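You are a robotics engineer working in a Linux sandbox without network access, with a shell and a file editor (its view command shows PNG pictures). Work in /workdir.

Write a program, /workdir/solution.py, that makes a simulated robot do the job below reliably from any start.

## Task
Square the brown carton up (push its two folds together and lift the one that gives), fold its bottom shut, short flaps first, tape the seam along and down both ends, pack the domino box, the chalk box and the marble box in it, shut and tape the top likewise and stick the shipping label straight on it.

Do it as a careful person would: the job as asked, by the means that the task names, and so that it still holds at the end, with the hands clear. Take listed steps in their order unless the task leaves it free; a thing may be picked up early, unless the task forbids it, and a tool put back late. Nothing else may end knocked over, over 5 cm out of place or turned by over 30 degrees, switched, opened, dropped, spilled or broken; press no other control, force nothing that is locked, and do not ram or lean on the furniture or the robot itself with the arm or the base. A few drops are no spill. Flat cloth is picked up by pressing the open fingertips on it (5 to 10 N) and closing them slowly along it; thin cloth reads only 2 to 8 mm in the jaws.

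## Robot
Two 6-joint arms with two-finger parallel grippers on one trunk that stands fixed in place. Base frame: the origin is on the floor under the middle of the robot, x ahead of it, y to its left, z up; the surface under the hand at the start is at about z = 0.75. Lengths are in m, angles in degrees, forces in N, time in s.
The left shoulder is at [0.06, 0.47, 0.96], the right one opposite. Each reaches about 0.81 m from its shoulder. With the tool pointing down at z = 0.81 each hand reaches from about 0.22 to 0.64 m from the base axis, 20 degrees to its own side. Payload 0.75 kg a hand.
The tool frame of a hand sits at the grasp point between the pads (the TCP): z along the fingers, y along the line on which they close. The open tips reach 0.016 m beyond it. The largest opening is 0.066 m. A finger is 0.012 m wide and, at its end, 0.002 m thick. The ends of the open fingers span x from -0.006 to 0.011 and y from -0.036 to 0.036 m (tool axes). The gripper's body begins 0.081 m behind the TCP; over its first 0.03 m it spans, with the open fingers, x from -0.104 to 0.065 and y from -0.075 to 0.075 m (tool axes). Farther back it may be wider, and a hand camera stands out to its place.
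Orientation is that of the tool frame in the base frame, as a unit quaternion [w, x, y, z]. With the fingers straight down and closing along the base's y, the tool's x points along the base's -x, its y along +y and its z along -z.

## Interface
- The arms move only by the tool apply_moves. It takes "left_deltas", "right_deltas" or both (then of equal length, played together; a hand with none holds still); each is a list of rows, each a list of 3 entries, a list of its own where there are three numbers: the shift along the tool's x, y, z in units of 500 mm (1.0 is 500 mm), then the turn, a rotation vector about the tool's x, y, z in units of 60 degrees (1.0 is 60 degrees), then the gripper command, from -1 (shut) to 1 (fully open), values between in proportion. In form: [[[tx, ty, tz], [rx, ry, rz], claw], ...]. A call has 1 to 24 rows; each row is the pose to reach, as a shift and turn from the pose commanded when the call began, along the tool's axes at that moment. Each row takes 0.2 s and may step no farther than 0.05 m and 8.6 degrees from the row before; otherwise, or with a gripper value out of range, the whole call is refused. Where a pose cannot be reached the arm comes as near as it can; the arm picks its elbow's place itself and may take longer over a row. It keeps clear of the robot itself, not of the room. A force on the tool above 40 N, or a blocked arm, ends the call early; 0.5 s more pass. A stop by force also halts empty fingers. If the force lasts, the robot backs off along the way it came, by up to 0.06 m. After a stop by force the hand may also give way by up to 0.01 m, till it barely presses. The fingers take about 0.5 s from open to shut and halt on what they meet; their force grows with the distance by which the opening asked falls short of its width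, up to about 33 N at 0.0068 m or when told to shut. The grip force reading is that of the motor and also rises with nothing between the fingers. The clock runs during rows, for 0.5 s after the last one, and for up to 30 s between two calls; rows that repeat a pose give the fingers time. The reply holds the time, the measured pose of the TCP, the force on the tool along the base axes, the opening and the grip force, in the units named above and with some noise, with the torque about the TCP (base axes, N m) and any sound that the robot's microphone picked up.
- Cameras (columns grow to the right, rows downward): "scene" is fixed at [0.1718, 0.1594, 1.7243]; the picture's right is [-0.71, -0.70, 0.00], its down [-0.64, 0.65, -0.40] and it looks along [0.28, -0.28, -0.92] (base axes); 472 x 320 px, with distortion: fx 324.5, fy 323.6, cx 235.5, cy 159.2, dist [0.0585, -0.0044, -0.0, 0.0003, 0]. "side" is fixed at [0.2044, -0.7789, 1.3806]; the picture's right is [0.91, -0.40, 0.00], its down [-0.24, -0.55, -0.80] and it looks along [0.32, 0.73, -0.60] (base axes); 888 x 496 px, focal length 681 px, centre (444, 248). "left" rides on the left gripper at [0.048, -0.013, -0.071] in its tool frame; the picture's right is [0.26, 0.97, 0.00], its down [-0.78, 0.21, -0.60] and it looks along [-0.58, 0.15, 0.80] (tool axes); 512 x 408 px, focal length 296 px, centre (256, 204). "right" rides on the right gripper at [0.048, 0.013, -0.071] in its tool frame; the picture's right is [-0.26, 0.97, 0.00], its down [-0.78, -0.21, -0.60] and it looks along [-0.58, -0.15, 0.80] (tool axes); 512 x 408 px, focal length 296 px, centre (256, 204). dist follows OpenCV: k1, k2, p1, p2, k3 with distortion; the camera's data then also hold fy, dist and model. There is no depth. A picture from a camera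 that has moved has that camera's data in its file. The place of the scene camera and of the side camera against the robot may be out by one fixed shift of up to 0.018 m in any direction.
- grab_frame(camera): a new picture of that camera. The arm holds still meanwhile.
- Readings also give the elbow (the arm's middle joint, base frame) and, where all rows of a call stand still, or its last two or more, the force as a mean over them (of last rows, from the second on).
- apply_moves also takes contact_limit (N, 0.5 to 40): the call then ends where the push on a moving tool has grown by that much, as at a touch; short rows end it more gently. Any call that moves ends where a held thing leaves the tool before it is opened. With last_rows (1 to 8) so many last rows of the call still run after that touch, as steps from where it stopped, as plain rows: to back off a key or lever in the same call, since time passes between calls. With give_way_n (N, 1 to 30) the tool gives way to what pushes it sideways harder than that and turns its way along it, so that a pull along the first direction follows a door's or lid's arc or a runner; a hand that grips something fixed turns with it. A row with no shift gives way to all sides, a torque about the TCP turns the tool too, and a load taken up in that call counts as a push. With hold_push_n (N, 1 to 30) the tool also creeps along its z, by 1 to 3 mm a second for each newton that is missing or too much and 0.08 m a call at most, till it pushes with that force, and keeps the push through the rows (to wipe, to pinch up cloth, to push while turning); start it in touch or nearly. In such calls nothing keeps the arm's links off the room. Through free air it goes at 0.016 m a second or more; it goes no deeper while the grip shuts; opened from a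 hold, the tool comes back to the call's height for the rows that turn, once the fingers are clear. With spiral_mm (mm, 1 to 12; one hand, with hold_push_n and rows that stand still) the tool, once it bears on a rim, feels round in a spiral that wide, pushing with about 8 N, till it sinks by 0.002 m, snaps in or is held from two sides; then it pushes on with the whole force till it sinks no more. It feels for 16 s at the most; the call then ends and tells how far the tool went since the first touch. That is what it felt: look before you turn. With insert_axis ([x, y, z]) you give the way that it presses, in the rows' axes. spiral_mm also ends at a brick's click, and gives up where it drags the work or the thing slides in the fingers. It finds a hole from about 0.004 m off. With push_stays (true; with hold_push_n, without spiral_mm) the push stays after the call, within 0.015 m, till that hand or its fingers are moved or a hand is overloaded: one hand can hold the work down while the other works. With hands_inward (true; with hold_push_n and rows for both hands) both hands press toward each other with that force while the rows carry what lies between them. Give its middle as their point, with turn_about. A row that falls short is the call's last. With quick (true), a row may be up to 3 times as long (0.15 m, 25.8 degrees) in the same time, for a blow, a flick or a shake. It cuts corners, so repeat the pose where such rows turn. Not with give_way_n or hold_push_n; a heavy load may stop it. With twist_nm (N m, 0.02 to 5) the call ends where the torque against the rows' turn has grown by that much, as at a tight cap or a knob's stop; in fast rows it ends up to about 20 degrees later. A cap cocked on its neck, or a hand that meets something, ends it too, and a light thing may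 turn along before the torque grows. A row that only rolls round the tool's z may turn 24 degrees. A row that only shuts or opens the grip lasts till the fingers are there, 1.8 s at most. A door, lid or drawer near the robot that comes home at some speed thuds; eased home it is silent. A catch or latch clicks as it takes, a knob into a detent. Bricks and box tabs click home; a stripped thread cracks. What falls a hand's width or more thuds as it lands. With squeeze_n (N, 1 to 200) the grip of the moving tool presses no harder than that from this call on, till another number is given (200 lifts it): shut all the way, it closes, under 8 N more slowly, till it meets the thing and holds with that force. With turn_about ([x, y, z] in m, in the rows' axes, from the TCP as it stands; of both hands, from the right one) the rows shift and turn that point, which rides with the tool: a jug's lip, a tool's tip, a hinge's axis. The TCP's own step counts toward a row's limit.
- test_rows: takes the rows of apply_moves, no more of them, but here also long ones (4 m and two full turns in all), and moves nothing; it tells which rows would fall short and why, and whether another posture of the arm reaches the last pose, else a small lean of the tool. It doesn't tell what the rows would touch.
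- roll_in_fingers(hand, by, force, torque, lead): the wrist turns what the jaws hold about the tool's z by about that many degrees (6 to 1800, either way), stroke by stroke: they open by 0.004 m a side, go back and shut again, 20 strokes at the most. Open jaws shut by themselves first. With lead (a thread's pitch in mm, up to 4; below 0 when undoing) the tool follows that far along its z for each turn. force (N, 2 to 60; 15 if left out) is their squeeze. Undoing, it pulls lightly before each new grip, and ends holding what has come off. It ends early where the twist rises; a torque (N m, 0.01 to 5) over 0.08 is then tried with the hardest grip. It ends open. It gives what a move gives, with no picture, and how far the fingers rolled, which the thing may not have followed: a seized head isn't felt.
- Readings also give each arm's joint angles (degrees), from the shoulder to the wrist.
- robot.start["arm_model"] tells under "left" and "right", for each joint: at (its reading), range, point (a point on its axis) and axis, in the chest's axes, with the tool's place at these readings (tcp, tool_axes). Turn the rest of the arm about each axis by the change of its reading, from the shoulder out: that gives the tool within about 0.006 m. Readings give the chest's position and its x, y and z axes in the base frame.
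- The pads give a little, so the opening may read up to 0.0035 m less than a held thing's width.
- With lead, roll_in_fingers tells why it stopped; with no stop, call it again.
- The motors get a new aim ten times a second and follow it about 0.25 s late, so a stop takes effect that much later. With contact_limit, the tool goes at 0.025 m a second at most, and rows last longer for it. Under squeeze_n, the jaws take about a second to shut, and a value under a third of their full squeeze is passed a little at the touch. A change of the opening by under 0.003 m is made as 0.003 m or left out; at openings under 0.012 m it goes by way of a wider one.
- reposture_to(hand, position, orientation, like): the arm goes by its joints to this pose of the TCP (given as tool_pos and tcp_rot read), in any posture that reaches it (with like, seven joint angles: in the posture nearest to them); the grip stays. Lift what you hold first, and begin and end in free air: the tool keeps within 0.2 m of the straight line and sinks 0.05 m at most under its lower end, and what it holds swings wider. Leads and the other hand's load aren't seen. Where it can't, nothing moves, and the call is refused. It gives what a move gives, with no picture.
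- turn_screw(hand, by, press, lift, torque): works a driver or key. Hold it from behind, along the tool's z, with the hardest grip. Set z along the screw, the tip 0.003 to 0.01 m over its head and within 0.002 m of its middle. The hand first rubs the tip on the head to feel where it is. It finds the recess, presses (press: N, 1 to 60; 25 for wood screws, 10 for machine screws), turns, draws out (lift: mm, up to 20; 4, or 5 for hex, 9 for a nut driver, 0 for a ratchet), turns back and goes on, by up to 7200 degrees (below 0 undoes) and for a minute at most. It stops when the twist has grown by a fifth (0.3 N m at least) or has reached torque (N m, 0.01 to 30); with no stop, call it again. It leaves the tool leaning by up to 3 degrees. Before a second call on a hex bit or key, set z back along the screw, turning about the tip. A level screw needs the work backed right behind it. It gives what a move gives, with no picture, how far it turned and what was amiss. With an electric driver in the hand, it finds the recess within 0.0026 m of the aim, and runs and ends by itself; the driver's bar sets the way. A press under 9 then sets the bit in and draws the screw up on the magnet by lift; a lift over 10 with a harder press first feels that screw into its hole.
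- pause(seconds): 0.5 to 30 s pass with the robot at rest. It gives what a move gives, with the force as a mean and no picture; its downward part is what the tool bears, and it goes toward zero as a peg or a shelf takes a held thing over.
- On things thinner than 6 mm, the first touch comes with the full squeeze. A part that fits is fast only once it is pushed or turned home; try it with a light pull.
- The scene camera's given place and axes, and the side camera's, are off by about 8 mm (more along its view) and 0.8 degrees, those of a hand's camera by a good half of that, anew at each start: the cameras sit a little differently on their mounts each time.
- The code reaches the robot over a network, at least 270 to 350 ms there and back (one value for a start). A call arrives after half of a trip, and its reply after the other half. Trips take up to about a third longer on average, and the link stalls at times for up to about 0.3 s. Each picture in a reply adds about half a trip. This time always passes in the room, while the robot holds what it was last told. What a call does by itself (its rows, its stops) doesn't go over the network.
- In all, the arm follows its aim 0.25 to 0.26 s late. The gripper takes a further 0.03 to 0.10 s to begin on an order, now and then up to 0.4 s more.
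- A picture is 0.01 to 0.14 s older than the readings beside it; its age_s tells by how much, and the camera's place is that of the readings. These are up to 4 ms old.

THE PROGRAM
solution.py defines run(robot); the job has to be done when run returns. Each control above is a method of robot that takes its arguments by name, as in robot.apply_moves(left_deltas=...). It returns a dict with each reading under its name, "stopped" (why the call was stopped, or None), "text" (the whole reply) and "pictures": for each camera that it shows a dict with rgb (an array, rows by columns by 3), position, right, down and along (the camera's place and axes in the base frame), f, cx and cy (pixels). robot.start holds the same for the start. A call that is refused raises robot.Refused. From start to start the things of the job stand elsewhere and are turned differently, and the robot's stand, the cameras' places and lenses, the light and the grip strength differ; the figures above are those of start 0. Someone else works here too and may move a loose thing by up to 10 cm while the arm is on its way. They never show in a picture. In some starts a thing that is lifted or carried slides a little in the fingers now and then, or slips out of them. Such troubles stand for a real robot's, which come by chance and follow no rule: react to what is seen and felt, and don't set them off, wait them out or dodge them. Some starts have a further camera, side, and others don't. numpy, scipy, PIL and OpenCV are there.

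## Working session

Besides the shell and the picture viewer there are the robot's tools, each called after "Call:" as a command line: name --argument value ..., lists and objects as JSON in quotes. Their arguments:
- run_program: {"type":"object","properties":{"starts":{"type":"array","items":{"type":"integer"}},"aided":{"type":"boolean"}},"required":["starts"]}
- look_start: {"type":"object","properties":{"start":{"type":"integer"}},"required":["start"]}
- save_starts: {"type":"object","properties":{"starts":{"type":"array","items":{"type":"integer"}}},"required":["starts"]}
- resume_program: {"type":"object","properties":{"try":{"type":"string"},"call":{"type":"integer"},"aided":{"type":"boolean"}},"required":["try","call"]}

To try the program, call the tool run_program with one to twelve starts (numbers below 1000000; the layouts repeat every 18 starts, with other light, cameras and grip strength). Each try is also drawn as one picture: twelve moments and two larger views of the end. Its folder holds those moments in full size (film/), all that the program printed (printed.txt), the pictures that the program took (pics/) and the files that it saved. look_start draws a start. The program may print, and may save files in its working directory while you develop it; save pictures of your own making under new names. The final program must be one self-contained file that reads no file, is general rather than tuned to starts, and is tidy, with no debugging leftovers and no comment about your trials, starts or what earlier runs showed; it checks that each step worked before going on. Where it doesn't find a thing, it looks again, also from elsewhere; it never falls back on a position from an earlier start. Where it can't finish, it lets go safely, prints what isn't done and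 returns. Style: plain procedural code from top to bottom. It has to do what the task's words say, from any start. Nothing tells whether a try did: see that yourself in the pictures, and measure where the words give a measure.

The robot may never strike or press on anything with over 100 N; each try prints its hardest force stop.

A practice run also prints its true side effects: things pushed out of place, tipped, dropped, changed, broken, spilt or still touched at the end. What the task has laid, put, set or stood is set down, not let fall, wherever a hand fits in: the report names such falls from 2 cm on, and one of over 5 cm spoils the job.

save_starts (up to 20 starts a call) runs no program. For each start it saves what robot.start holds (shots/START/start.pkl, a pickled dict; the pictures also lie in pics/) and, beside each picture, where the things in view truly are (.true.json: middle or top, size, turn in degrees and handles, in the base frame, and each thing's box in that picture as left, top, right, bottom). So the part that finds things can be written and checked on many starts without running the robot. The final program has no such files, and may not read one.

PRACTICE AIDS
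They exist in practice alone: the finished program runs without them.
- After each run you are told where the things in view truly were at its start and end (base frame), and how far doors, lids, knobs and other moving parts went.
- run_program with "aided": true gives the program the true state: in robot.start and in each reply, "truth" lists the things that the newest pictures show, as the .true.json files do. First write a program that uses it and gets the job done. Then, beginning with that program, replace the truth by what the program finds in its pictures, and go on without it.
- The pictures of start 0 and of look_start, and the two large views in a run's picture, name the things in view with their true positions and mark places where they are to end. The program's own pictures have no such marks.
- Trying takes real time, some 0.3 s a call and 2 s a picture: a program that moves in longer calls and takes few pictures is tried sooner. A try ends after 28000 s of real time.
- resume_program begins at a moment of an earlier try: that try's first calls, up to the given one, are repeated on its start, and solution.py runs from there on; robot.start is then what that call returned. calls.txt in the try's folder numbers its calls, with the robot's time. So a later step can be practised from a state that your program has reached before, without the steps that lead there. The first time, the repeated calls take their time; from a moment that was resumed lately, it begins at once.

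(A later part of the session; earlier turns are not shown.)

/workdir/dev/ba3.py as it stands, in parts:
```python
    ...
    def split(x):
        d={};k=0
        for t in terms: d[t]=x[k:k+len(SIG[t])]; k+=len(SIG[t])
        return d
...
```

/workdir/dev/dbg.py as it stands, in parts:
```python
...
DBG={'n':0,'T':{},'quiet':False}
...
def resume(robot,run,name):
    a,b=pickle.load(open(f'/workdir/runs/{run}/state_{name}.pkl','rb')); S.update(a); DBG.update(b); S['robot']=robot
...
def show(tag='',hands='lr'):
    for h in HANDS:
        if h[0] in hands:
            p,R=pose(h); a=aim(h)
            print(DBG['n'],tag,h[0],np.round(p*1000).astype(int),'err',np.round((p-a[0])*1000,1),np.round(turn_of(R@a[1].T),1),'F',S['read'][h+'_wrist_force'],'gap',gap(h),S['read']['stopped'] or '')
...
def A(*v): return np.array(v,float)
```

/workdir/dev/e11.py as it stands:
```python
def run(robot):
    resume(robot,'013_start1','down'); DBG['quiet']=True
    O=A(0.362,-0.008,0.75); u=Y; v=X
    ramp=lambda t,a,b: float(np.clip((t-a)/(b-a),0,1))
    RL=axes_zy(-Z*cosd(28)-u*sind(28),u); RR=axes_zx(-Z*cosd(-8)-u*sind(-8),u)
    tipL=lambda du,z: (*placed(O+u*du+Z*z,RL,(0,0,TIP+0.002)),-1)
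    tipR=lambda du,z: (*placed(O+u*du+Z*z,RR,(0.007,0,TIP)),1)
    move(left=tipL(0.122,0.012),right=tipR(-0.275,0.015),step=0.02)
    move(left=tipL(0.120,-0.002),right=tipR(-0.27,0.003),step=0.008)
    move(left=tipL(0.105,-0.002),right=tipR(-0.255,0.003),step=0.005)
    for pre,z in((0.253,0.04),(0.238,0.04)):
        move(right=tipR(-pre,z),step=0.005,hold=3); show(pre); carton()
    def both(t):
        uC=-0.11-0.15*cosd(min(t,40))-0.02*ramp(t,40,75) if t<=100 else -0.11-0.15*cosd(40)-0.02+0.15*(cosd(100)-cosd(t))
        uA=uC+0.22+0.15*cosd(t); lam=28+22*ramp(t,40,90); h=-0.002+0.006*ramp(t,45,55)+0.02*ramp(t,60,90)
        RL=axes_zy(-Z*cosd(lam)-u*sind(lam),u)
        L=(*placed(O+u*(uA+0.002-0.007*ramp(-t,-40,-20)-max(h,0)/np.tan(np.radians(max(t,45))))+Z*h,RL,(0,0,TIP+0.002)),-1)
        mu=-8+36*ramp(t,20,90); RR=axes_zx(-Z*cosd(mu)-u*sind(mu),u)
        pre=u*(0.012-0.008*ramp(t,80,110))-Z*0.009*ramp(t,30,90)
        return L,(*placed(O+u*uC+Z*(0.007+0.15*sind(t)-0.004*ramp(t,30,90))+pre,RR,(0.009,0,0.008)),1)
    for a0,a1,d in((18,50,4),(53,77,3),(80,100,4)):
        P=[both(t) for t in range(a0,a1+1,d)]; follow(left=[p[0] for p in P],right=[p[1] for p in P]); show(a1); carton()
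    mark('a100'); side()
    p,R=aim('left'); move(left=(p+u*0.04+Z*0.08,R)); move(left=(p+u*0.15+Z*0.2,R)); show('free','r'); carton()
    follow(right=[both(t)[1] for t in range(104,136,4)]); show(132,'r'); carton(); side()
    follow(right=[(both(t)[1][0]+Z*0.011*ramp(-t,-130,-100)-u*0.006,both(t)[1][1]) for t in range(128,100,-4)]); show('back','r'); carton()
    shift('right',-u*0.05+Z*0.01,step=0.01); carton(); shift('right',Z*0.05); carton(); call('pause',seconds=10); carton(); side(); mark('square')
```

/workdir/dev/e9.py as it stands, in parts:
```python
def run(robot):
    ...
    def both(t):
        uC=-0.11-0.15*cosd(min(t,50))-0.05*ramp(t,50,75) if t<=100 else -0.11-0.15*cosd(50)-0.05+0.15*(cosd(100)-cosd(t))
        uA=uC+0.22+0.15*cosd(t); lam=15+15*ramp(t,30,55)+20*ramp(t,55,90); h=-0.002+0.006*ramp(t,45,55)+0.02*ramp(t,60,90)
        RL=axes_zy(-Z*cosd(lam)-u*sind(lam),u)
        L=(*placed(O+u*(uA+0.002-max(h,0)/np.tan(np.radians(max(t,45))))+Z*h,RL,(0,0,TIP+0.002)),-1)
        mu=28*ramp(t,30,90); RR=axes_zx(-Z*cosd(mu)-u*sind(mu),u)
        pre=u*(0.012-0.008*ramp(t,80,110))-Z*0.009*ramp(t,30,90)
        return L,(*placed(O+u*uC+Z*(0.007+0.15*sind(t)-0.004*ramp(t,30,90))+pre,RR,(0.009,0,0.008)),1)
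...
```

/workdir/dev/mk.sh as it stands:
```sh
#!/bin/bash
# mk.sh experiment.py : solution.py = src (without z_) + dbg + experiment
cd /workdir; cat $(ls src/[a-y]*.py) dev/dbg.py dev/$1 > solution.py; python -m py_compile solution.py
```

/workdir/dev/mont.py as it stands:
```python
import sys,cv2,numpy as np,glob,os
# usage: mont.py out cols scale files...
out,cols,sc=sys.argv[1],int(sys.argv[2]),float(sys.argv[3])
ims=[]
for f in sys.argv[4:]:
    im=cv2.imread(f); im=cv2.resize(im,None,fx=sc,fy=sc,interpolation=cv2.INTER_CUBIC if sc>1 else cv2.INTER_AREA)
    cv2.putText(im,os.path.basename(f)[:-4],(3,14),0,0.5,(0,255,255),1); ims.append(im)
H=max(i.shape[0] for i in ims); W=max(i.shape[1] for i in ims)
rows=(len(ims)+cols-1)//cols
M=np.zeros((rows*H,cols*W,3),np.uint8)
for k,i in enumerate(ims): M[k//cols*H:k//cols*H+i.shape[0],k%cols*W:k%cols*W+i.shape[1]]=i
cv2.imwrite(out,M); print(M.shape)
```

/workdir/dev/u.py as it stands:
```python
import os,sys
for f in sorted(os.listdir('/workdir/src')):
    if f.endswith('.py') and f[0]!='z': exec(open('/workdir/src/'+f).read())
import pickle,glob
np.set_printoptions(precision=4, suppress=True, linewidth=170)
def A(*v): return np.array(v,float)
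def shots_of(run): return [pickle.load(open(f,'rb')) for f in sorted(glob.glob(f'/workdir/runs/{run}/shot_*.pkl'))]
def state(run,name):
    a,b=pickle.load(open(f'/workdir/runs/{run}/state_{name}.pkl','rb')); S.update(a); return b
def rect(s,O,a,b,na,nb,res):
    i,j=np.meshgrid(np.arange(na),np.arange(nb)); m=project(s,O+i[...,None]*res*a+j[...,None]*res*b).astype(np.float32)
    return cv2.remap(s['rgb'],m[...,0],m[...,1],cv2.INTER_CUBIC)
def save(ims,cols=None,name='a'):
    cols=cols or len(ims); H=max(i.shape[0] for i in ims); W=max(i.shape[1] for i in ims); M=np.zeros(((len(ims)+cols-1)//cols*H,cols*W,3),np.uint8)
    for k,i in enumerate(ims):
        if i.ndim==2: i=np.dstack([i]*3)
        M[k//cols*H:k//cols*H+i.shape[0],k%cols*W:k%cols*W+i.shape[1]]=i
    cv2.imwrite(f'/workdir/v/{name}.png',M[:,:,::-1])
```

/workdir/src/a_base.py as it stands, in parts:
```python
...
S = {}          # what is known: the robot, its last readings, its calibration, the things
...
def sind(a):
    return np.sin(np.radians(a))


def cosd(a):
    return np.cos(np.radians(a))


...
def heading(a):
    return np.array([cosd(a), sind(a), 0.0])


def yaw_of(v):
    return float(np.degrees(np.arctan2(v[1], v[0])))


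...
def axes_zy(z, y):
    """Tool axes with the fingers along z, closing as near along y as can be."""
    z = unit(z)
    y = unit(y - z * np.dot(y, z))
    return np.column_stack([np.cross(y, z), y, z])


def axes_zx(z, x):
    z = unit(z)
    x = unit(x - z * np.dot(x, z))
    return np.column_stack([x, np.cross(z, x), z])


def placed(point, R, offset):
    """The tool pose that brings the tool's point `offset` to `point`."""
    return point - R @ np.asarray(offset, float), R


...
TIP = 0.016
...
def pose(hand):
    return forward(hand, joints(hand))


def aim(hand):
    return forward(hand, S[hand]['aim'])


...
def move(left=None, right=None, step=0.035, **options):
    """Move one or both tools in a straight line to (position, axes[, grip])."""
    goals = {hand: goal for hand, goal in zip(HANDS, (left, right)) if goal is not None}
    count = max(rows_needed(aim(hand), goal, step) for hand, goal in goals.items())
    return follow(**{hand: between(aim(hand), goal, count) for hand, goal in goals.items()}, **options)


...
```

Call:
resume_program --try "013_start1" --call 48 --aided true

```text
start 1: the program ran to its end; ended at 112 s after 18 calls; force stops 3, the hardest at 60 N; side effects: none; picture: runs/016_start1/film.png
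truly, at the start (base frame, m): domino box middle [0.273, 0.247, 0.773], turned -98.0 degrees; brown carton inside top [0.317, -0.008, 0.828], turned -90.0 degrees; chalk box middle [0.361, 0.214, 0.77], turned -91.0 degrees; marble box middle [0.375, 0.323, 0.778], turned -87.0 degrees; shipping label middle [0.487, 0.228, 0.831], turned -95.0 degrees; brown carton left wall middle [0.362, 0.027, 0.758], turned to 2.0 degrees (shut 90.0, open 0.0); brown carton front bottom flap middle [0.273, -0.009, 0.752], turned to 0.0 degrees (shut 90.0, open 0.0); brown carton left bottom flap middle [0.277, 0.027, 0.758], turned to 0.0 degrees (shut 90.0, open 0.0); brown carton back wall middle [0.363, -0.158, 0.761], turned to 178.0 degrees (shut 90.0, open 0.0); brown carton front top flap middle [0.451, -0.008, 0.752], turned to 0.0 degrees (shut 90.0, open 0.0); brown carton left top flap middle [0.447, 0.028, 0.758], turned to 0.0 degrees (shut 90.0, open 0.0); brown carton back bottom flap middle [0.274, -0.158, 0.761], turned to 0.0 degrees (shut 90.0, open 0.0); brown carton back top flap middle [0.452, -0.157, 0.761], turned to 0.0 degrees (shut 90.0, open 0.0); black packing board middle [0.391, 0.272, 0.753], turned -95.0 degrees; brown carton right wall middle [0.363, -0.193, 0.754], turned to 2.0 degrees (shut 90.0, open 0.0); brown carton right bottom flap middle [0.278, -0.194, 0.754], turned to -0.0 degrees (shut 90.0, open 0.0)
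truly, at the end (base frame, m): brown carton middle [0.384, -0.034, 0.752], turned -91.0 degrees; domino box middle [0.273, 0.247, 0.773], turned -98.0 degrees; brown carton inside top [0.339, -0.032, 0.828], turned -91.0 degrees; chalk box middle [0.361, 0.214, 0.77], turned -91.0 degrees; marble box middle [0.375, 0.323, 0.778], turned -87.0 degrees; shipping label middle [0.487, 0.228, 0.831], turned -95.0 degrees; red tape gun middle [0.358, -0.389, 0.785], turned 10.0 degrees; black packing board middle [0.391, 0.272, 0.753], turned -95.0 degrees; label feeder middle [0.513, 0.226, 0.793], turned -95.0 degrees; brown carton right wall middle [0.379, -0.218, 0.761], turned to 7.3 degrees (shut 90.0, open 0.0); brown carton back wall middle [0.38, -0.182, 0.775], turned to 172.7 degrees (shut 90.0, open 0.0); brown carton right bottom flap middle [0.294, -0.216, 0.761], turned to 0.0 degrees (shut 90.0, open 0.0); brown carton back bottom flap middle [0.291, -0.18, 0.775], turned to -0.0 degrees (shut 90.0, open 0.0); brown carton right top flap middle [0.464, -0.22, 0.761], turned to 0.0 degrees (shut 90.0, open 0.0); green side board middle [0.359, -0.403, 0.753], turned -90.0 degrees; brown carton back top flap middle [0.469, -0.185, 0.775], turned to 0.0 degrees (shut 90.0, open 0.0)
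truly, parts that move: brown carton left wall turns from 90 (shut) to 0 (open) degrees: 2 at the start, 2 to 29.5 on the way, 7.3 at the end; brown carton front bottom flap turns from 90 (shut) to 0 (open) degrees: 0 at the start, 0 to 0.7 on the way, 0.7 at the end; brown carton left bottom flap turns from 90 (shut) to 0 (open) degrees: 0 at the start, 0 to 0 on the way, -0 at the end; brown carton back wall turns from 90 (shut) to 0 (open) degrees: 178 at the start, 150.5 to 178 on the way, 172.7 at the end; brown carton front top flap turns from 90 (shut) to 0 (open) degrees: 0 at the start, 0 to 0.7 on the way, 0.7 at the end; brown carton left top flap turns from 90 (shut) to 0 (open) degrees: 0 at the start, 0 to 0 on the way, 0 at the end; brown carton back bottom flap turns from 90 (shut) to 0 (open) degrees: 0 at the start, 0 to 0 on the way, -0 at the end; brown carton back top flap turns from 90 (shut) to 0 (open) degrees: 0 at the start, 0 to 0 on the way, 0 at the end
 [2.1, -0.8, 2.4] gap 0.0659 stopped in row 9 (left hand): the force on the tool passed its limit at 48 N (the readings are from after the stop); the commanded pose is now the measured one
    carton  ([0.373, 0.007, 0.782], -90.0, 16) babofl=0 batofl=0 bawa=178 frbofl=0 frtofl=0 lebofl=0 letofl=0 lewa=2 ribofl=-0 riwa=2
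55 77 l [373 111 763] err [0. 0. 0.] [0. 0. 0.] F [-0.1, 0.4, 2.1] gap 0.0 stopped in row 3 (left hand): the force on the tool passed its limit at 41 N (the readings are from after the stop); the commanded pose is now the measured one
55 77 r [ 370 -258  875] err [0. 0. 0.] [0. 0. 0.] F [3.1, 0.7, 2.2] gap 0.0659 stopped in row 3 (left hand): the force on the tool passed its limit at 41 N (the readings are from after the stop); the commanded pose is now the measured one
    carton  ([0.374, 0.001, 0.784], -90.0, 17) babofl=0 batofl=0 bawa=178 frbofl=0 frtofl=0 lebofl=0 letofl=0 lewa=2 ribofl=-0 riwa=2
56 100 l [383  83 767] err [0. 0. 0.] [0. 0. 0.] F [5.5, -6.4, 2.2] gap 0.0 stopped in row 3 (left hand): the force on the tool passed its limit at 60 N (the readings are from after the stop); the commanded pose is now the measured one
56 100 r [ 375 -273  889] err [0. 0. 0.] [0. 0. 0.] F [3.5, 2.2, -0.2] gap 0.0659 stopped in row 3 (left hand): the force on the tool passed its limit at 60 N (the readings are from after the stop); the commanded pose is now the measured one
    carton  ([0.383, -0.033, 0.77], -92.0, 7) babofl=0 batofl=0 bawa=150 frbofl=0 frtofl=0 lebofl=0 letofl=0 lewa=30 ribofl=-0 riwa=30
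MARK a100 call 56
59 free r [ 374 -273  888] err [-1.   0.1 -1.2] [0.3 0.2 0.1] F [3.2, 2.7, 0.3] gap 0.0659 
    carton  ([0.384, -0.034, 0.752], -91.0, 0) babofl=-0 batofl=0 bawa=173 ribofl=0 ritofl=0 riwa=7
60 132 r [ 361 -178  875] err [-1.1  0.9  8.6] [ 1.4 -1.2  0.1] F [-5.4, -6.9, -0.5] gap 0.0659 
    carton  ([0.384, -0.034, 0.752], -91.0, 0) babofl=-0 batofl=0 bawa=173 frbofl=1 frtofl=1 lebofl=-0 lewa=7 ribofl=0 ritofl=0 riwa=7
62 back r [ 363 -244  919] err [0.8 2.9 8.9] [ 1.7 -1.2  0.3] F [6.4, 6.3, -0.7] gap 0.0659 
    carton  ([0.384, -0.034, 0.752], -91.0, 0) babofl=-0 batofl=0 bawa=173 ribofl=0 ritofl=0 riwa=7
    carton  ([0.384, -0.034, 0.752], -91.0, 0) babofl=-0 batofl=0 bawa=173 ribofl=0 ritofl=0 riwa=7
    carton  ([0.384, -0.034, 0.752], -91.0, 0) babofl=-0 batofl=0 bawa=173 ribofl=0 ritofl=0 riwa=7
    carton  ([0.384, -0.034, 0.752], -91.0, 0) babofl=-0 batofl=0 bawa=173 ribofl=0 ritofl=0 riwa=7
MARK square call 66
```

```bash
cd /workdir; cut -c1-220 runs/016_start1/printed.txt | head -12; cut -c1-220 runs/015_start1/printed.txt | tail -14
```

```text
52 0.253 l [365 110 763] err [ 3.   4.7 -1.1] [0.3 0.1 0.1] F [-4.8, 13.4, 6.8] gap 0.0 
52 0.253 r [ 362 -277  802] err [ 0.2 -7.1 -3.1] [-0.9  0.5 -0.5] F [0.6, -8.9, -5.6] gap 0.0659 
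    carton  ([0.367, -0.003, 0.763], -90.0, 6) bawa=178 frbofl=0 frtofl=0 lebofl=0 letofl=0 lewa=2 ribofl=-0 riwa=2
53 0.238 l [366 111 763] err [ 4.2  5.6 -1.3] [ 0.4 -0.   0.2] F [-5.6, 17.4, 11.5] gap 0.0 
53 0.238 r [ 367 -276  801] err [  4.6 -20.4  -4.4] [-1.8  0.5 -0. ] F [-5.4, -25.0, 3.4] gap 0.0659 
    carton  ([0.369, -0.002, 0.762], -90.0, 6) bawa=178 frbofl=0 frtofl=0 lebofl=0 letofl=0 lewa=2 ribofl=-0 riwa=2
54 50 l [371 117 763] err [0. 0. 0.] [0. 0. 0.] F [1.7, -1.8, 2.2] gap 0.0 stopped in row 9 (left hand): the force on the tool passed its limit at 48 N (the readings are from after the stop); the commanded pose is now th
54 50 r [ 370 -254  868] err [0. 0. 0.] [0. 0. 0.] F [2.1, -0.8, 2.4] gap 0.0659 stopped in row 9 (left hand): the force on the tool passed its limit at 48 N (the readings are from after the stop); the commanded pose is 
    carton  ([0.373, 0.007, 0.782], -90.0, 16) babofl=0 batofl=0 bawa=178 frbofl=0 frtofl=0 lebofl=0 letofl=0 lewa=2 ribofl=-0 riwa=2
55 77 l [373 111 763] err [0. 0. 0.] [0. 0. 0.] F [-0.1, 0.4, 2.1] gap 0.0 stopped in row 3 (left hand): the force on the tool passed its limit at 41 N (the readings are from after the stop); the commanded pose is now th
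55 77 r [ 370 -258  875] err [0. 0. 0.] [0. 0. 0.] F [3.1, 0.7, 2.2] gap 0.0659 stopped in row 3 (left hand): the force on the tool passed its limit at 41 N (the readings are from after the stop); the commanded pose is n
    carton  ([0.374, 0.001, 0.784], -90.0, 17) babofl=0 batofl=0 bawa=178 frbofl=0 frtofl=0 lebofl=0 letofl=0 lewa=2 ribofl=-0 riwa=2
15 -17 0.253 0.04 ('2.0', 0.777) L [ 1.  6. -1.] [-5.9, 14.8, 6.7] R [ 1. -6. -2.] [0.3, -8.8, -4.9]
15 -17 0.247 0.04 ('2.0', 0.777) L [ 2.  6. -1.] [-5.8, 14.5, 9.2] R [  2. -12.  -1.] [-3.9, -16.8, 1.1]
15 -17 0.241 0.04 ('2.0', 0.775) L [ 2.  7. -1.] [-5.7, 15.5, 9.9] R [  4. -17.  -5.] [-4.8, -22.9, 3.9]
15 -17 0.235 0.04 ('2.0', 0.774) L [ 3.  8. -2.] [-6.1, 17.6, 13.0] R [  5. -22.  -5.] [-4.5, -28.8, 4.2]
   end ('2.0', 0.753) [0.367, -0.117, 0.753]
27 0 0.255 0.02 ('2.0', 0.762) L [ 2.  5. -1.] [-3.5, 12.4, 5.6] R [ 1. -7. -1.] [-0.1, -7.7, -5.9]
27 0 0.253 0.04 ('2.0', 0.774) L [ 2.  5. -1.] [-4.1, 12.1, 5.0] R [ 1. -7. -2.] [-0.7, -7.8, -4.4]
27 0 0.247 0.04 ('2.0', 0.774) L [ 2.  5. -1.] [-5.0, 13.6, 8.1] R [  2. -13.  -1.] [-4.8, -16.1, 2.2]
27 0 0.241 0.04 ('14.8', 0.754) L [ 2.  5. -1.] [-4.8, 15.0, 9.5] R [  2. -17.  -2.] [-4.5, -20.8, 3.5]
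   end ('2.0', 0.753) [0.368, -0.119, 0.753]
27 -17 0.255 0.02 ('2.0', 0.762) L [ 3.  5. -1.] [-6.4, 14.1, 7.0] R [ 3. -6. -1.] [2.4, -8.3, -5.0]
27 -17 0.253 0.04 ('2.0', 0.773) L [ 3.  5. -1.] [-4.8, 12.6, 6.5] R [ 1. -7. -2.] [0.4, -8.5, -4.6]
27 -17 0.247 0.04 ('15.1', 0.754) L [ 3.  5. -1.] [-5.9, 14.6, 8.7] R [  1. -10.  -1.] [-3.0, -14.2, 1.4]
   end ('2.0', 0.753) [0.373, -0.117, 0.753]
```

```bash
cd /workdir; cat > dev/e12.py <<'E'
def th():
    T=DBG['now']; w=[T[n]['now'] for n in('brown carton left wall','brown carton right wall') if n in T]
    return w[0] if w else -1
def origin():
    T=DBG['now']; c=T['brown carton']; return A(*c['centre'][:2],0.75),-heading(c['yaw'])
def settle(tips):
    for k in range(2):
        g={}
        for h,(P,R,off) in tips.items():
            p,Rn=pose(h); e=(P-(p+Rn@off))[2]; a=aim(h); g[h]=(a[0]+Z*e,a[1])
        move(**g,hold=1)
def run(robot):
    resume(robot,'013_start1','down'); DBG['quiet']=True
    for Lk,Rk in ((('s',28,0),('x',0,3)),(('s',28,3),('x',0,3)),(('s',28,0),('y',-10,4)),(('s',28,3),('y',-10,4)),(('o',20,3),('y',-10,4)),(('o',20,0),('y',-10,4)),(('o',20,3),('x',0,3)),(('s',15,0),('y',-10,4)),(('s',28,0),('x',-17,4))):
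        O,u=origin()
        lam=Lk[1]; RL=axes_zy(-Z*cosd(lam)-u*sind(lam),u); offL=A(0.002,0 if Lk[0]=='s' else 0.033,TIP+0.001); gL=-1 if Lk[0]=='s' else 1
        mu=Rk[1]; zR=-Z*cosd(mu)-u*sind(mu); RR=axes_zx(zR,u) if Rk[0]=='x' else axes_zy(zR,u); offR=A(0.007,0,TIP) if Rk[0]=='x' else A(0.002,-0.033,TIP+0.001)
        tipL=lambda du,z: (*placed(O+u*du+Z*z,RL,offL),gL)
        tipR=lambda du,z: (*placed(O+u*du+Z*z,RR,offR),1)
        move(left=(aim('left')[0]+Z*0.04,aim('left')[1]),right=(aim('right')[0]+Z*0.04,aim('right')[1]))
        move(left=tipL(0.122,0.04),right=tipR(-0.272,0.04))
        move(left=tipL(0.122,-0.008),right=tipR(-0.272,-0.008),step=0.008,hold=1)
        z0=[(pose(h)[0]+pose(h)[1]@o)[2]-0.75 for h,o in(('left',offL),('right',offR))]
        zl=z0[0]+(Lk[2]/1000 if Lk[2] else -0.002); zr=z0[1]+Rk[2]/1000
        move(left=tipL(0.119,zl),right=tipR(-0.269,zr),step=0.004,hold=1)
        move(left=tipL(0.107,zl),right=tipR(-0.257,zr),step=0.004,hold=1)
        z1=[(pose(h)[0]+pose(h)[1]@o)[2]-0.75 for h,o in(('left',offL),('right',offR))]
        out=[]
        for pre in (0.005,0.008,0.011,0.014):
            move(left=tipL(0.11-pre,zl),right=tipR(-0.26+pre,zr+0.016),step=0.005,hold=2)
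            out.append((round((S['read']['left_wrist_force'][1]-S['read']['right_wrist_force'][1])/2),th()))
            if th()>3.5: break
        move(left=tipL(0.11-pre,zl),right=tipR(-0.26+pre,zr+0.036),step=0.005,hold=2)
        print(Lk,Rk,'touch',np.round(A(*z0)*1000,1),'heights',np.round((A(*z1)-z0)*1000,1),out,'then',th())
        move(left=tipL(0.107,zl),right=tipR(-0.257,zr),step=0.005); move(left=tipL(0.122,0.004),right=tipR(-0.272,0.004),step=0.008)
        if th()>2.1: print('  rest',th())
E
dev/mk.sh e12.py
```

```text
(no output)
```

Call:
resume_program --try "013_start1" --call 48 --aided true

```text
start 1: the program crashed; ended at 73 s after 0 calls; force stops 0; side effects: none; picture: runs/017_start1/film.png
truly, at the start (base frame, m): domino box middle [0.273, 0.247, 0.773], turned -98.0 degrees; brown carton inside top [0.317, -0.008, 0.828], turned -90.0 degrees; chalk box middle [0.361, 0.214, 0.77], turned -91.0 degrees; marble box middle [0.375, 0.323, 0.778], turned -87.0 degrees; shipping label middle [0.487, 0.228, 0.831], turned -95.0 degrees; brown carton left wall middle [0.362, 0.027, 0.758], turned to 2.0 degrees (shut 90.0, open 0.0); brown carton front bottom flap middle [0.273, -0.009, 0.752], turned to 0.0 degrees (shut 90.0, open 0.0); brown carton left bottom flap middle [0.277, 0.027, 0.758], turned to 0.0 degrees (shut 90.0, open 0.0); brown carton back wall middle [0.363, -0.158, 0.761], turned to 178.0 degrees (shut 90.0, open 0.0); brown carton front top flap middle [0.451, -0.008, 0.752], turned to 0.0 degrees (shut 90.0, open 0.0); brown carton left top flap middle [0.447, 0.028, 0.758], turned to 0.0 degrees (shut 90.0, open 0.0); brown carton back bottom flap middle [0.274, -0.158, 0.761], turned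 to 0.0 degrees (shut 90.0, open 0.0); brown carton back top flap middle [0.452, -0.157, 0.761], turned to 0.0 degrees (shut 90.0, open 0.0); black packing board middle [0.391, 0.272, 0.753], turned -95.0 degrees; brown carton right wall middle [0.363, -0.193, 0.754], turned to 2.0 degrees (shut 90.0, open 0.0); brown carton right bottom flap middle [0.278, -0.194, 0.754], turned to -0.0 degrees (shut 90.0, open 0.0)
truly, at the end (base frame, m): brown carton middle [0.362, -0.008, 0.752], turned -90.0 degrees; domino box middle [0.273, 0.247, 0.773], turned -98.0 degrees; brown carton inside top [0.317, -0.008, 0.828], turned -90.0 degrees; chalk box middle [0.361, 0.214, 0.77], turned -91.0 degrees; marble box middle [0.375, 0.323, 0.778], turned -87.0 degrees; shipping label middle [0.487, 0.228, 0.831], turned -95.0 degrees; brown carton right wall middle [0.363, -0.193, 0.754], turned to 2.0 degrees (shut 90.0, open 0.0); brown carton left wall middle [0.362, 0.027, 0.758], turned to 2.0 degrees (shut 90.0, open 0.0); red tape gun middle [0.358, -0.389, 0.785], turned 10.0 degrees; green side board middle [0.359, -0.403, 0.753], turned -90.0 degrees; brown carton back wall middle [0.363, -0.158, 0.761], turned to 178.0 degrees (shut 90.0, open 0.0); brown carton right bottom flap middle [0.278, -0.194, 0.754], turned to -0.0 degrees (shut 90.0, open 0.0); brown carton left bottom flap middle [0.277, 0.027, 0.758], turned to 0.0 degrees (shut 90.0, open 0.0); brown carton left top flap middle [0.447, 0.028, 0.758], turned to 0.0 degrees (shut 90.0, open 0.0); brown carton back top flap middle [0.452, -0.157, 0.761], turned to 0.0 degrees (shut 90.0, open 0.0); brown carton back bottom flap middle [0.274, -0.158, 0.761], turned to 0.0 degrees (shut 90.0, open 0.0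)
truly, parts that move: brown carton left wall turns from 90 (shut) to 0 (open) degrees: 2 at the start, 2 to 2 on the way, 2 at the end; brown carton front bottom flap turns from 90 (shut) to 0 (open) degrees: 0 at the start, 0 to 0 on the way, 0 at the end; brown carton left bottom flap turns from 90 (shut) to 0 (open) degrees: 0 at the start, 0 to 0 on the way, 0 at the end; brown carton back wall turns from 90 (shut) to 0 (open) degrees: 178 at the start, 178 to 178 on the way, 178 at the end; brown carton front top flap turns from 90 (shut) to 0 (open) degrees: 0 at the start, 0 to 0 on the way, 0 at the end; brown carton left top flap turns from 90 (shut) to 0 (open) degrees: 0 at the start, 0 to 0 on the way, 0 at the end; brown carton back bottom flap turns from 90 (shut) to 0 (open) degrees: 0 at the start, 0 to 0 on the way, 0 at the end; brown carton back top flap turns from 90 (shut) to 0 (open) degrees: 0 at the start, 0 to 0 on the way, 0 at the end
Traceback (most recent call last):
  File "solution.py", line 483, in run
    O,u=origin()
        ~~~~~~^^
  File "solution.py", line 473, in origin
    T=DBG['now']; c=T['brown carton']; return A(*c['centre'][:2],0.75),-heading(c['yaw'])
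                    ~^^^^^^^^^^^^^^^^
KeyError: 'brown carton'
```

```bash
cd /workdir; python - <<'E'
import json,glob
T={}
for f in glob.glob('shots/1/pics/*.true.json'):
    d=json.load(open(f)); d=d if isinstance(d,list) else d.get('things',d)
    for t in d: T[t['name']]=t
for n,t in sorted(T.items()):
    if 'carton' in n or 'label' in n: print({k:v for k,v in t.items() if k!='box'})
E
```

```text
{'name': 'brown carton back bottom flap', 'centre': [0.274, -0.158, 0.761], 'handles': [[0.244, -0.194, 0.761]], 'moves': 'turns', 'axis': [0.01, -1.0, 0.0], 'pivot': [0.312, -0.158, 0.761], 'now': 0.0, 'shut_open': [90.0, 0.0]}
{'name': 'brown carton back top flap', 'centre': [0.452, -0.157, 0.761], 'handles': [[0.481, -0.157, 0.761]], 'moves': 'turns', 'axis': [-0.01, 1.0, 0.0], 'pivot': [0.413, -0.158, 0.761], 'now': 0.0, 'shut_open': [90.0, 0.0]}
{'name': 'brown carton back wall', 'centre': [0.363, -0.158, 0.761], 'moves': 'turns', 'axis': [-1.0, -0.01, 0.0], 'pivot': [0.363, -0.268, 0.759], 'now': 178.0, 'shut_open': [90.0, 0.0]}
{'name': 'brown carton front bottom flap', 'centre': [0.273, -0.009, 0.752], 'handles': [[0.243, 0.027, 0.752]], 'moves': 'turns', 'axis': [-0.01, 1.0, 0.0], 'pivot': [0.311, -0.008, 0.752], 'now': 0.0, 'shut_open': [90.0, 0.0]}
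{'name': 'brown carton front top flap', 'centre': [0.451, -0.008, 0.752], 'handles': [[0.481, -0.007, 0.752]], 'moves': 'turns', 'axis': [0.01, -1.0, 0.0], 'pivot': [0.413, -0.008, 0.752], 'now': 0.0, 'shut_open': [90.0, 0.0]}
{'name': 'brown carton inside', 'top': [0.317, -0.008, 0.828], 'size': [0.208, 0.138], 'yaw': -90.0}
{'name': 'brown carton left bottom flap', 'centre': [0.277, 0.027, 0.758], 'handles': [[0.247, 0.002, 0.759]], 'moves': 'turns', 'axis': [0.01, -1.0, 0.03], 'pivot': [0.315, 0.027, 0.758], 'now': 0.0, 'shut_open': [90.0, 0.0]}
{'name': 'brown carton left top flap', 'centre': [0.447, 0.028, 0.758], 'handles': [[0.477, 0.028, 0.758]], 'moves': 'turns', 'axis': [-0.01, 1.0, -0.03], 'pivot': [0.409, 0.027, 0.758], 'now': 0.0, 'shut_open': [90.0, 0.0]}
{'name': 'brown carton left wall', 'centre': [0.362, 0.027, 0.758], 'moves': 'turns', 'axis': [-1.0, -0.01, 0.0], 'pivot': [0.362, -0.048, 0.759], 'now': 2.0, 'shut_open': [90.0, 0.0]}
{'name': 'brown carton right bottom flap', 'centre': [0.278, -0.194, 0.754], 'handles': [[0.248, -0.17, 0.754]], 'moves': 'turns', 'axis': [-0.01, 1.0, -0.03], 'pivot': [0.316, -0.193, 0.754], 'now': -0.0, 'shut_open': [90.0, 0.0]}
{'name': 'brown carton right wall', 'centre': [0.363, -0.193, 0.754], 'moves': 'turns', 'axis': [-1.0, -0.01, 0.0], 'pivot': [0.363, -0.118, 0.753], 'now': 2.0, 'shut_open': [90.0, 0.0]}
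{'name': 'shipping label', 'centre': [0.487, 0.228, 0.831], 'size': [0.076, 0.114, 0.0], 'yaw': -95.0, 'tilt': 0, 'foot_top_z': [0.83, 0.832]}
```

```bash
cd /workdir; cat >> dev/dbg.py <<'E'
def ctruth(T=None):
    """front wall centre, axes (u,v,w), theta, flaps from whatever truth parts are listed"""
    T=T or DBG['now']; P={n[13:]:t for n,t in T.items() if n.startswith('brown carton ') and 'pivot' in t}
    w=[P[n]['now'] for n in('left wall','right wall') if n in P]+[180-P[n]['now'] for n in('back wall',) if n in P]
    t=w[0] if w else DBG.get('theta',90); DBG['theta']=t
    e=A(-cosd(t),0,sind(t)); n=A(sind(t),0,cosd(t)); a=A(.11,0,.0015); b=A(-.11,0,.0015); U,V=X,Y
    M={'left wall':(a+.15*e,-V),'right wall':(b,-V),'back wall':(b+.15*e,-V)}
    for end,s in(('bottom',-1),('top',1)):
        M[f'front {end} flap']=(s*.0505*V,-s*U); M[f'back {end} flap']=(b+.15*e+A(.11,0,.00175)+s*.0505*V,s*U)
        M[f'left {end} flap']=(a+.075*e+n*.00175+s*.047*V,-s*e); M[f'right {end} flap']=(b+.075*e-n*.00175+s*.047*V,s*e)
    ks=[k for k in P if k in M]
    if len(ks)<2: return None
    # (u,v,w) is left-handed: mirror v to fit
    F=A(1,-1,1); m=np.array([M[k][0]*F for k in ks]); d=np.array([P[k]['pivot'] for k in ks])
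    H=(d-d.mean(0)).T@(m-m.mean(0))+0.01*sum(np.outer(P[k]['axis'],M[k][1]*F) for k in ks)
    Uu,_,Vt=np.linalg.svd(H); R=Uu@np.diag([1,1,np.linalg.det(Uu@Vt)])@Vt
    return d.mean(0)-R@m.mean(0),R*F,t,{''.join(x[0] if x not in('back','bottom') else x[:2] for x in k.split()[:2]):P[k]['now'] for k in ks if 'flap' in k}
def carton(tag=''):
    c=ctruth()
    if c is None: print('    carton',tag,'not listed'); return
    O,R,t,f=c; mid=O+R@A(-.075*cosd(t),0,.075*sind(t)+.0015)
    print('    carton',tag,'mid',np.round(mid*1000).astype(int),'u',np.round(R[:,0],2),'v',np.round(R[:,1],2),'th %.1f'%t,' '.join('%s=%.0f'%kv for kv in sorted(f.items())))
E
python - <<'E'
import re
s=open('/workdir/dev/e12.py').read()
s=s.replace("T=DBG['now']; c=T['brown carton']; return A(*c['centre'][:2],0.75),-heading(c['yaw'])","O,R,t,f=ctruth(); return A(*O[:2],0.75),heading(yaw_of(R[:,0]))")
open('/workdir/dev/e12.py','w').write(s)
E
cat > /tmp/t.py <<'E'
exec(open('/workdir/dev/u.py').read()); exec(open('/workdir/dev/dbg.py').read())
import json
T={}
for f in glob.glob('/workdir/shots/0/pics/*.true.json'):
    d=json.load(open(f)); d=d if isinstance(d,list) else d.get('things',d)
    for t in d: T[t['name']]=t
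print(ctruth(T))
E
python /tmp/t.py; dev/mk.sh e12.py
```

```text
(array([ 0.4402, -0.1074,  0.7522]), array([[ 0.4968,  0.8678, -0.0006],
       [ 0.8678, -0.4968, -0.0011],
       [ 0.0012, -0.    ,  1.    ]]), 2.0, {'fbo': 0.0, 'lbo': 0.0, 'babo': 0.0, 'rbo': -0.0, 'lt': 0.0})
```

Call:
resume_program --try "013_start1" --call 48 --aided true

```text
start 1: the program ran to its end; ended at 273 s after 108 calls; force stops 1, the hardest at 44 N; side effects: parcel gun mat was pushed out of place; picture: runs/018_start1/film.png
truly, at the start (base frame, m): domino box middle [0.273, 0.247, 0.773], turned -98.0 degrees; brown carton inside top [0.317, -0.008, 0.828], turned -90.0 degrees; chalk box middle [0.361, 0.214, 0.77], turned -91.0 degrees; marble box middle [0.375, 0.323, 0.778], turned -87.0 degrees; shipping label middle [0.487, 0.228, 0.831], turned -95.0 degrees; brown carton left wall middle [0.362, 0.027, 0.758], turned to 2.0 degrees (shut 90.0, open 0.0); brown carton front bottom flap middle [0.273, -0.009, 0.752], turned to 0.0 degrees (shut 90.0, open 0.0); brown carton left bottom flap middle [0.277, 0.027, 0.758], turned to 0.0 degrees (shut 90.0, open 0.0); brown carton back wall middle [0.363, -0.158, 0.761], turned to 178.0 degrees (shut 90.0, open 0.0); brown carton front top flap middle [0.451, -0.008, 0.752], turned to 0.0 degrees (shut 90.0, open 0.0); brown carton left top flap middle [0.447, 0.028, 0.758], turned to 0.0 degrees (shut 90.0, open 0.0); brown carton back bottom flap middle [0.274, -0.158, 0.761], turned to 0.0 degrees (shut 90.0, open 0.0); brown carton back top flap middle [0.452, -0.157, 0.761], turned to 0.0 degrees (shut 90.0, open 0.0); black packing board middle [0.391, 0.272, 0.753], turned -95.0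 degrees; brown carton right wall middle [0.363, -0.193, 0.754], turned to 2.0 degrees (shut 90.0, open 0.0); brown carton right bottom flap middle [0.278, -0.194, 0.754], turned to -0.0 degrees (shut 90.0, open 0.0)
truly, at the end (base frame, m): brown carton middle [0.39, -0.105, 0.752], turned -80.0 degrees; domino box middle [0.273, 0.247, 0.773], turned -98.0 degrees; brown carton inside top [0.346, -0.113, 0.828], turned -80.0 degrees; chalk box middle [0.355, 0.237, 0.77], turned -90.0 degrees; marble box middle [0.375, 0.323, 0.778], turned -87.0 degrees; shipping label middle [0.488, 0.228, 0.831], turned -95.0 degrees; brown carton left wall middle [0.384, -0.071, 0.758], turned to 2.0 degrees (shut 90.0, open 0.0); brown carton right wall middle [0.421, -0.288, 0.754], turned to 2.0 degrees (shut 90.0, open 0.0); brown carton left top flap middle [0.468, -0.057, 0.758], turned to 0.0 degrees (shut 90.0, open 0.0); red tape gun middle [0.364, -0.499, 0.785], turned 13.0 degrees; brown carton back wall middle [0.415, -0.253, 0.761], turned to 178.0 degrees (shut 90.0, open 0.0); brown carton right bottom flap middle [0.337, -0.302, 0.755], turned to 0.8 degrees (shut 90.0, open 0.0); brown carton left bottom flap middle [0.3, -0.085, 0.758], turned to 0.0 degrees (shut 90.0, open 0.0); brown carton front top flap middle [0.478, -0.091, 0.752], turned to 0.3 degrees (shut 90.0, open 0.0); brown carton back top flap middle [0.503, -0.238, 0.761], turned to -0.5 degrees (shut 90.0, open 0.0); green side board middle [0.367, -0.514, 0.753], turned -86.0 degrees
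truly, parts that move: brown carton left wall turns from 90 (shut) to 0 (open) degrees: 2 at the start, 2 to 15 on the way, 2 at the end; brown carton front bottom flap turns from 90 (shut) to 0 (open) degrees: 0 at the start, 0 to 0.4 on the way, 0.4 at the end; brown carton left bottom flap turns from 90 (shut) to 0 (open) degrees: 0 at the start, 0 to 0 on the way, 0 at the end; brown carton back wall turns from 90 (shut) to 0 (open) degrees: 178 at the start, 165 to 178 on the way, 178 at the end; brown carton front top flap turns from 90 (shut) to 0 (open) degrees: 0 at the start, 0 to 0.4 on the way, 0.3 at the end; brown carton left top flap turns from 90 (shut) to 0 (open) degrees: 0 at the start, 0 to 0 on the way, 0 at the end; brown carton back bottom flap turns from 90 (shut) to 0 (open) degrees: 0 at the start, -1 to 0 on the way, -0.9 at the end; brown carton back top flap turns from 90 (shut) to 0 (open) degrees: 0 at the start, -0.5 to 0 on the way, -0.5 at the end
('s', 28, 0) ('x', 0, 3) touch [-2.4  2.8] heights [0.2 2.8] [(10, 2.0), (16, 2.0), (21, 2.0), (22, 6.5)] then 14.5
('s', 28, 3) ('x', 0, 3) touch [ 0.5 -3.2] heights [2.3 4.2] [(8, 2.0), (13, 2.0), (19, 2.0), (22, 2.0)] then 11.4
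('s', 28, 0) ('y', -10, 4) touch [ 9.1 -4.2] heights [-3.   4.4] [(6, 2.0), (12, 2.0), (15, 2.0), (18, 5.4)] then 13.1
  rest 2.4
('s', 28, 3) ('y', -10, 4) touch [13.6 -4.3] heights [1.3 4.6] [(8, 2.1), (12, 2.1), (15, 2.1), (17, 2.1)] then 15.0
  rest 3.2
('o', 20, 3) ('y', -10, 4) touch [8.3 7.5] heights [1.8 4.5] [(2, 2.0), (5, 2.0), (7, 2.0), (7, 2.0)] then 2.0
('o', 20, 0) ('y', -10, 4) touch [-2.3  5.5] heights [3.  9.3] [(5, 2.5), (6, 2.5), (8, 2.5), (8, 2.5)] then 2.5
  rest 2.5
('o', 20, 3) ('x', 0, 3) touch [-2.4  6.7] heights [ 8.9 12.6] [(6, 2.7), (7, 2.7), (7, 2.7), (8, 2.7)] then 2.7
('s', 15, 0) ('y', -10, 4) touch [-0.3 -1. ] heights [ 7.1 11.1] [(4, 2.0), (5, 2.0), (5, 2.0), (5, 2.0)] then 2.0
('s', 28, 0) ('x', -17, 4) touch [-0.2  0.1] heights [ 6.1 11.2] [(3, 2.0), (4, 2.0), (3, 2.0), (3, 2.0)] then 2.0
```

```bash
cd /workdir; ls runs/018_start1/film | head -20; python dev/mont.py v/a.png 3 0.55 $(ls runs/018_start1/film/* | sed -n '3,8p')
```

```text
00_71s.png
01_84s.png
02_95s.png
03_106s.png
04_119s.png
05_136s.png
06_162s.png
07_179s.png
08_200s.png
09_224s.png
10_249s.png
11_273s.png
(440, 1056, 3)
```

View /workdir/v/a.png

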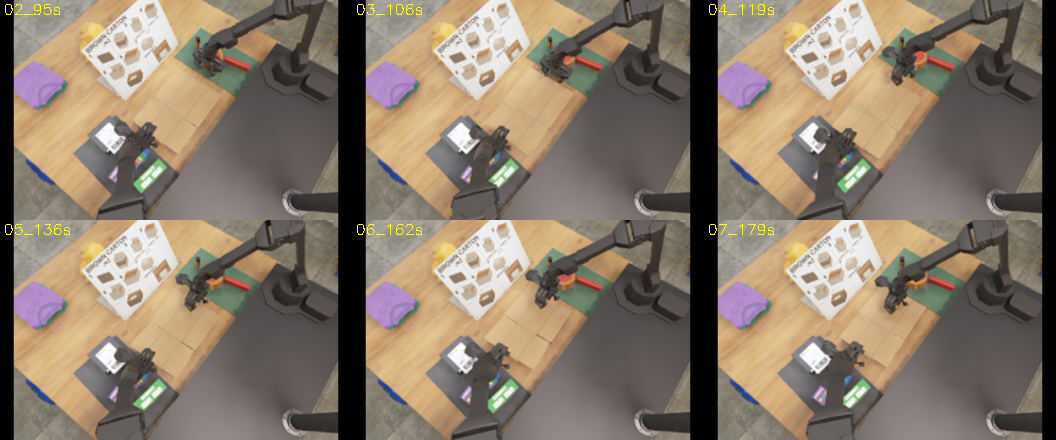

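```bash
cd /workdir
python - <<'E'
s=open('/workdir/dev/e11.py').read()
s=s.replace("O=A(0.362,-0.008,0.75)","O=A(0.335,-0.008,0.75)").replace("cosd(-8)-u*sind(-8)","cosd(0)-u*sind(0)").replace("mu=-8+36*ramp","mu=28*ramp")
s=s.replace("""    for pre,z in((0.253,0.04),(0.238,0.04)):
        move(right=tipR(-pre,z),step=0.005,hold=3); show(pre); carton()
""","""    for pre,z in((0.005,0.018),(0.014,0.018),(0.014,0.036)):
        move(left=tipL(0.11-pre,-0.003),right=tipR(-0.26+pre,z),step=0.005,hold=2); show(pre); carton()
    if ctruth()[2]<5: return
""").replace("move(left=tipL(0.122,0.012),right=tipR(-0.275,0.015),step=0.02)","move(left=tipL(0.122,0.012),right=tipR(-0.275,0.015),step=0.01)").replace("tipR(-0.27,0.003)","tipR(-0.27,-0.001)").replace("tipR(-0.255,0.003)","tipR(-0.255,-0.001)")
open('/workdir/dev/e11.py','w').write(s)
E
dev/mk.sh e11.py
```

```text
(no output)
```

Call:
resume_program --try "013_start1" --call 48 --aided true

```text
start 1: the program ran to its end; ended at 84 s after 6 calls; force stops 1, the hardest at 40 N; side effects: parcel left is still touched; picture: runs/019_start1/film.png
truly, at the start (base frame, m): domino box middle [0.273, 0.247, 0.773], turned -98.0 degrees; brown carton inside top [0.317, -0.008, 0.828], turned -90.0 degrees; chalk box middle [0.361, 0.214, 0.77], turned -91.0 degrees; marble box middle [0.375, 0.323, 0.778], turned -87.0 degrees; shipping label middle [0.487, 0.228, 0.831], turned -95.0 degrees; brown carton left wall middle [0.362, 0.027, 0.758], turned to 2.0 degrees (shut 90.0, open 0.0); brown carton front bottom flap middle [0.273, -0.009, 0.752], turned to 0.0 degrees (shut 90.0, open 0.0); brown carton left bottom flap middle [0.277, 0.027, 0.758], turned to 0.0 degrees (shut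 90.0, open 0.0); brown carton back wall middle [0.363, -0.158, 0.761], turned to 178.0 degrees (shut 90.0, open 0.0); brown carton front top flap middle [0.451, -0.008, 0.752], turned to 0.0 degrees (shut 90.0, open 0.0); brown carton left top flap middle [0.447, 0.028, 0.758], turned to 0.0 degrees (shut 90.0, open 0.0); brown carton back bottom flap middle [0.274, -0.158, 0.761], turned to 0.0 degrees (shut 90.0, open 0.0); brown carton back top flap middle [0.452, -0.157, 0.761], turned to 0.0 degrees (shut 90.0, open 0.0); black packing board middle [0.391, 0.272, 0.753], turned -95.0 degrees; brown carton right wall middle [0.363, -0.193, 0.754], turned to 2.0 degrees (shut 90.0, open 0.0); brown carton right bottom flap middle [0.278, -0.194, 0.754], turned to -0.0 degrees (shut 90.0, open 0.0)
truly, at the end (base frame, m): brown carton middle [0.364, -0.021, 0.754], turned -89.0 degrees; domino box middle [0.273, 0.247, 0.773], turned -98.0 degrees; brown carton inside top [0.32, -0.023, 0.83], turned -89.0 degrees; chalk box middle [0.361, 0.214, 0.77], turned -91.0 degrees; marble box middle [0.375, 0.323, 0.778], turned -87.0 degrees; shipping label middle [0.487, 0.228, 0.831], turned -95.0 degrees; brown carton right wall middle [0.369, -0.206, 0.753], turned to 2.0 degrees (shut 90.0, open 0.0); brown carton left wall middle [0.363, 0.014, 0.761], turned to 2.0 degrees (shut 90.0, open 0.0); brown carton right bottom flap middle [0.284, -0.208, 0.753], turned to -0.0 degrees (shut 90.0, open 0.0); brown carton back wall middle [0.368, -0.171, 0.76], turned to 178.0 degrees (shut 90.0, open 0.0); brown carton left bottom flap middle [0.278, 0.012, 0.761], turned to -0.0 degrees (shut 90.0, open 0.0); brown carton back bottom flap middle [0.279, -0.173,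 0.76], turned to 0.0 degrees (shut 90.0, open 0.0); brown carton front bottom flap middle [0.275, -0.023, 0.754], turned to 0.4 degrees (shut 90.0, open 0.0); brown carton left top flap middle [0.448, 0.016, 0.761], turned to 0.0 degrees (shut 90.0, open 0.0); red tape gun middle [0.358, -0.389, 0.785], turned 10.0 degrees; brown carton back top flap middle [0.457, -0.169, 0.76], turned to 0.0 degrees (shut 90.0, open 0.0)
truly, parts that move: brown carton left wall turns from 90 (shut) to 0 (open) degrees: 2 at the start, 2 to 2 on the way, 2 at the end; brown carton front bottom flap turns from 90 (shut) to 0 (open) degrees: 0 at the start, 0 to 0.4 on the way, 0.4 at the end; brown carton left bottom flap turns from 90 (shut) to 0 (open) degrees: 0 at the start, 0 to 0 on the way, -0 at the end; brown carton back wall turns from 90 (shut) to 0 (open) degrees: 178 at the start, 178 to 178 on the way, 178 at the end; brown carton front top flap turns from 90 (shut) to 0 (open) degrees: 0 at the start, 0 to 0 on the way, 0 at the end; brown carton left top flap turns from 90 (shut) to 0 (open) degrees: 0 at the start, 0 to 0 on the way, 0 at the end; brown carton back bottom flap turns from 90 (shut) to 0 (open) degrees: 0 at the start, 0 to 0 on the way, 0 at the end; brown carton back top flap turns from 90 (shut) to 0 (open) degrees: 0 at the start, 0 to 0 on the way, 0 at the end
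52 0.005 l [335 108 763] err [ 0.3  2.4 -0.1] [ 0.2 -0.  -0.3] F [-8.4, 16.3, 12.4] gap 0.0 
52 0.005 r [ 337 -278  782] err [ 1.9 -7.9 -2.1] [-1.   0.5 -1.6] F [0.6, -9.6, -4.4] gap 0.0659 
    carton  mid [363 -80 764] u [-0.01  1.   -0.03] v [ 1.    0.01 -0.  ] th 2.0 babo=0 fbo=0 lbo=0 lt=0 rbo=-0
53 0.014 l [336 107 764] err [0. 0. 0.] [0. 0. 0.] F [-2.0, 0.3, 0.4] gap 0.0 stopped in row 4 (left hand): the force on the tool passed its limit at 40 N (the readings are from after the stop); the commanded pose is now the measured one
53 0.014 r [ 338 -279  781] err [0. 0. 0.] [0. 0. 0.] F [2.1, 0.8, -0.4] gap 0.0659 stopped in row 4 (left hand): the force on the tool passed its limit at 40 N (the readings are from after the stop); the commanded pose is now the measured one
    carton  mid [365 -84 756] u [-0.02  1.    0.  ] v [ 1.    0.02 -0.  ] th 2.0 babo=0 fbo=0 lbo=-0 lt=0 rbo=-0
54 0.014 l [338  94 769] err [ 2.9 -2.6  6.1] [-0.5 -0.7  0.2] F [-4.4, 4.9, 3.7] gap 0.0 
54 0.014 r [ 337 -257  808] err [1.8 4.  6.4] [ 0.9 -1.   0.1] F [0.8, -0.7, -5.1] gap 0.0659 
    carton  mid [366 -96 757] u [-0.02  1.    0.02] v [1.   0.02 0.  ] th 2.0 babo=0 bat=0 fbo=0 lbo=-0 lt=0 rbo=-0
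```

```bash
cd /workdir; cat > dev/e12.py <<'E'
def th(): return ctruth()[2]
def run(robot):
    resume(robot,'013_start1','down'); DBG['quiet']=True
    O=A(0.335,-0.008,0.75); u=Y; first=True
    for Lk,Rk in ((('s',28,0),('y',-10,3.5)),(('s',28,2),('y',-10,3.5)),(('s',28,0),('y',-10,6)),(('s',28,0),('y',0,3.5)),(('s',22,0),('y',-10,3.5)),(('s',10,0),('y',-10,3.5)),(('o',12,2.5),('y',-10,3.5))):
        lam=Lk[1]; RL=axes_zy(-Z*cosd(lam)-u*sind(lam),u); offL=A(0.002,0 if Lk[0]=='s' else 0.033,TIP+0.001); gL=-1 if Lk[0]=='s' else 1
        mu=Rk[1]; zR=-Z*cosd(mu)-u*sind(mu); RR=axes_zx(zR,u) if Rk[0]=='x' else axes_zy(zR,u); offR=A(0.007,0,TIP) if Rk[0]=='x' else A(0.002,-0.033,TIP+0.001)
        tipL=lambda du,z: (*placed(O+u*du+Z*z,RL,offL),gL)
        tipR=lambda du,z: (*placed(O+u*du+Z*z,RR,offR),1)
        hs=lambda: A(*[(pose(h)[0]+pose(h)[1]@o)[2]-0.75 for h,o in(('left',offL),('right',offR))])
        move(left=(aim('left')[0]+Z*0.03,aim('left')[1]),right=(aim('right')[0]+Z*0.03,aim('right')[1]))
        move(left=tipL(0.126,0.03),right=tipR(-0.274,0.03))
        move(left=tipL(0.126,-0.007),right=tipR(-0.274,-0.007),step=0.008,hold=1)
        z0=hs(); zl=z0[0]+Lk[2]/1000; zr=z0[1]+Rk[2]/1000
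        move(left=tipL(0.122,zl),right=tipR(-0.271,zr),step=0.004,hold=1); e=hs()-A(zl,zr); zl-=e[0]*0.7; zr-=e[1]*0.7
        move(left=tipL(0.11,zl),right=tipR(-0.258,zr),step=0.004,hold=1)
        z1=hs(); out=[]
        for pre in (0.006,0.009,0.012,0.015,0.018):
            ok=move(left=tipL(0.11-pre*0.3,zl+pre*0.1),right=tipR(-0.26+pre,zr+0.018),step=0.005,hold=3)
            out.append((round(S['read']['left_wrist_force'][1]),round(-S['read']['right_wrist_force'][1]),th()))
            if th()>3.5 or not ok: break
        z2=hs()
        if ok: move(right=tipR(-0.26+pre,zr+0.033),step=0.005,hold=2)
        print(Lk,Rk,'touch',np.round(z0*1000,1),'h',np.round((z1-z0)*1000,1),np.round((z2-z0)*1000,1),out,'then',th())
        move(left=tipL(0.11,zl),right=tipR(-0.257,zr),step=0.005); move(left=tipL(0.124,0.002),right=tipR(-0.272,0.002),step=0.008)
        carton()
E
dev/mk.sh e12.py
```

```text
(no output)
```

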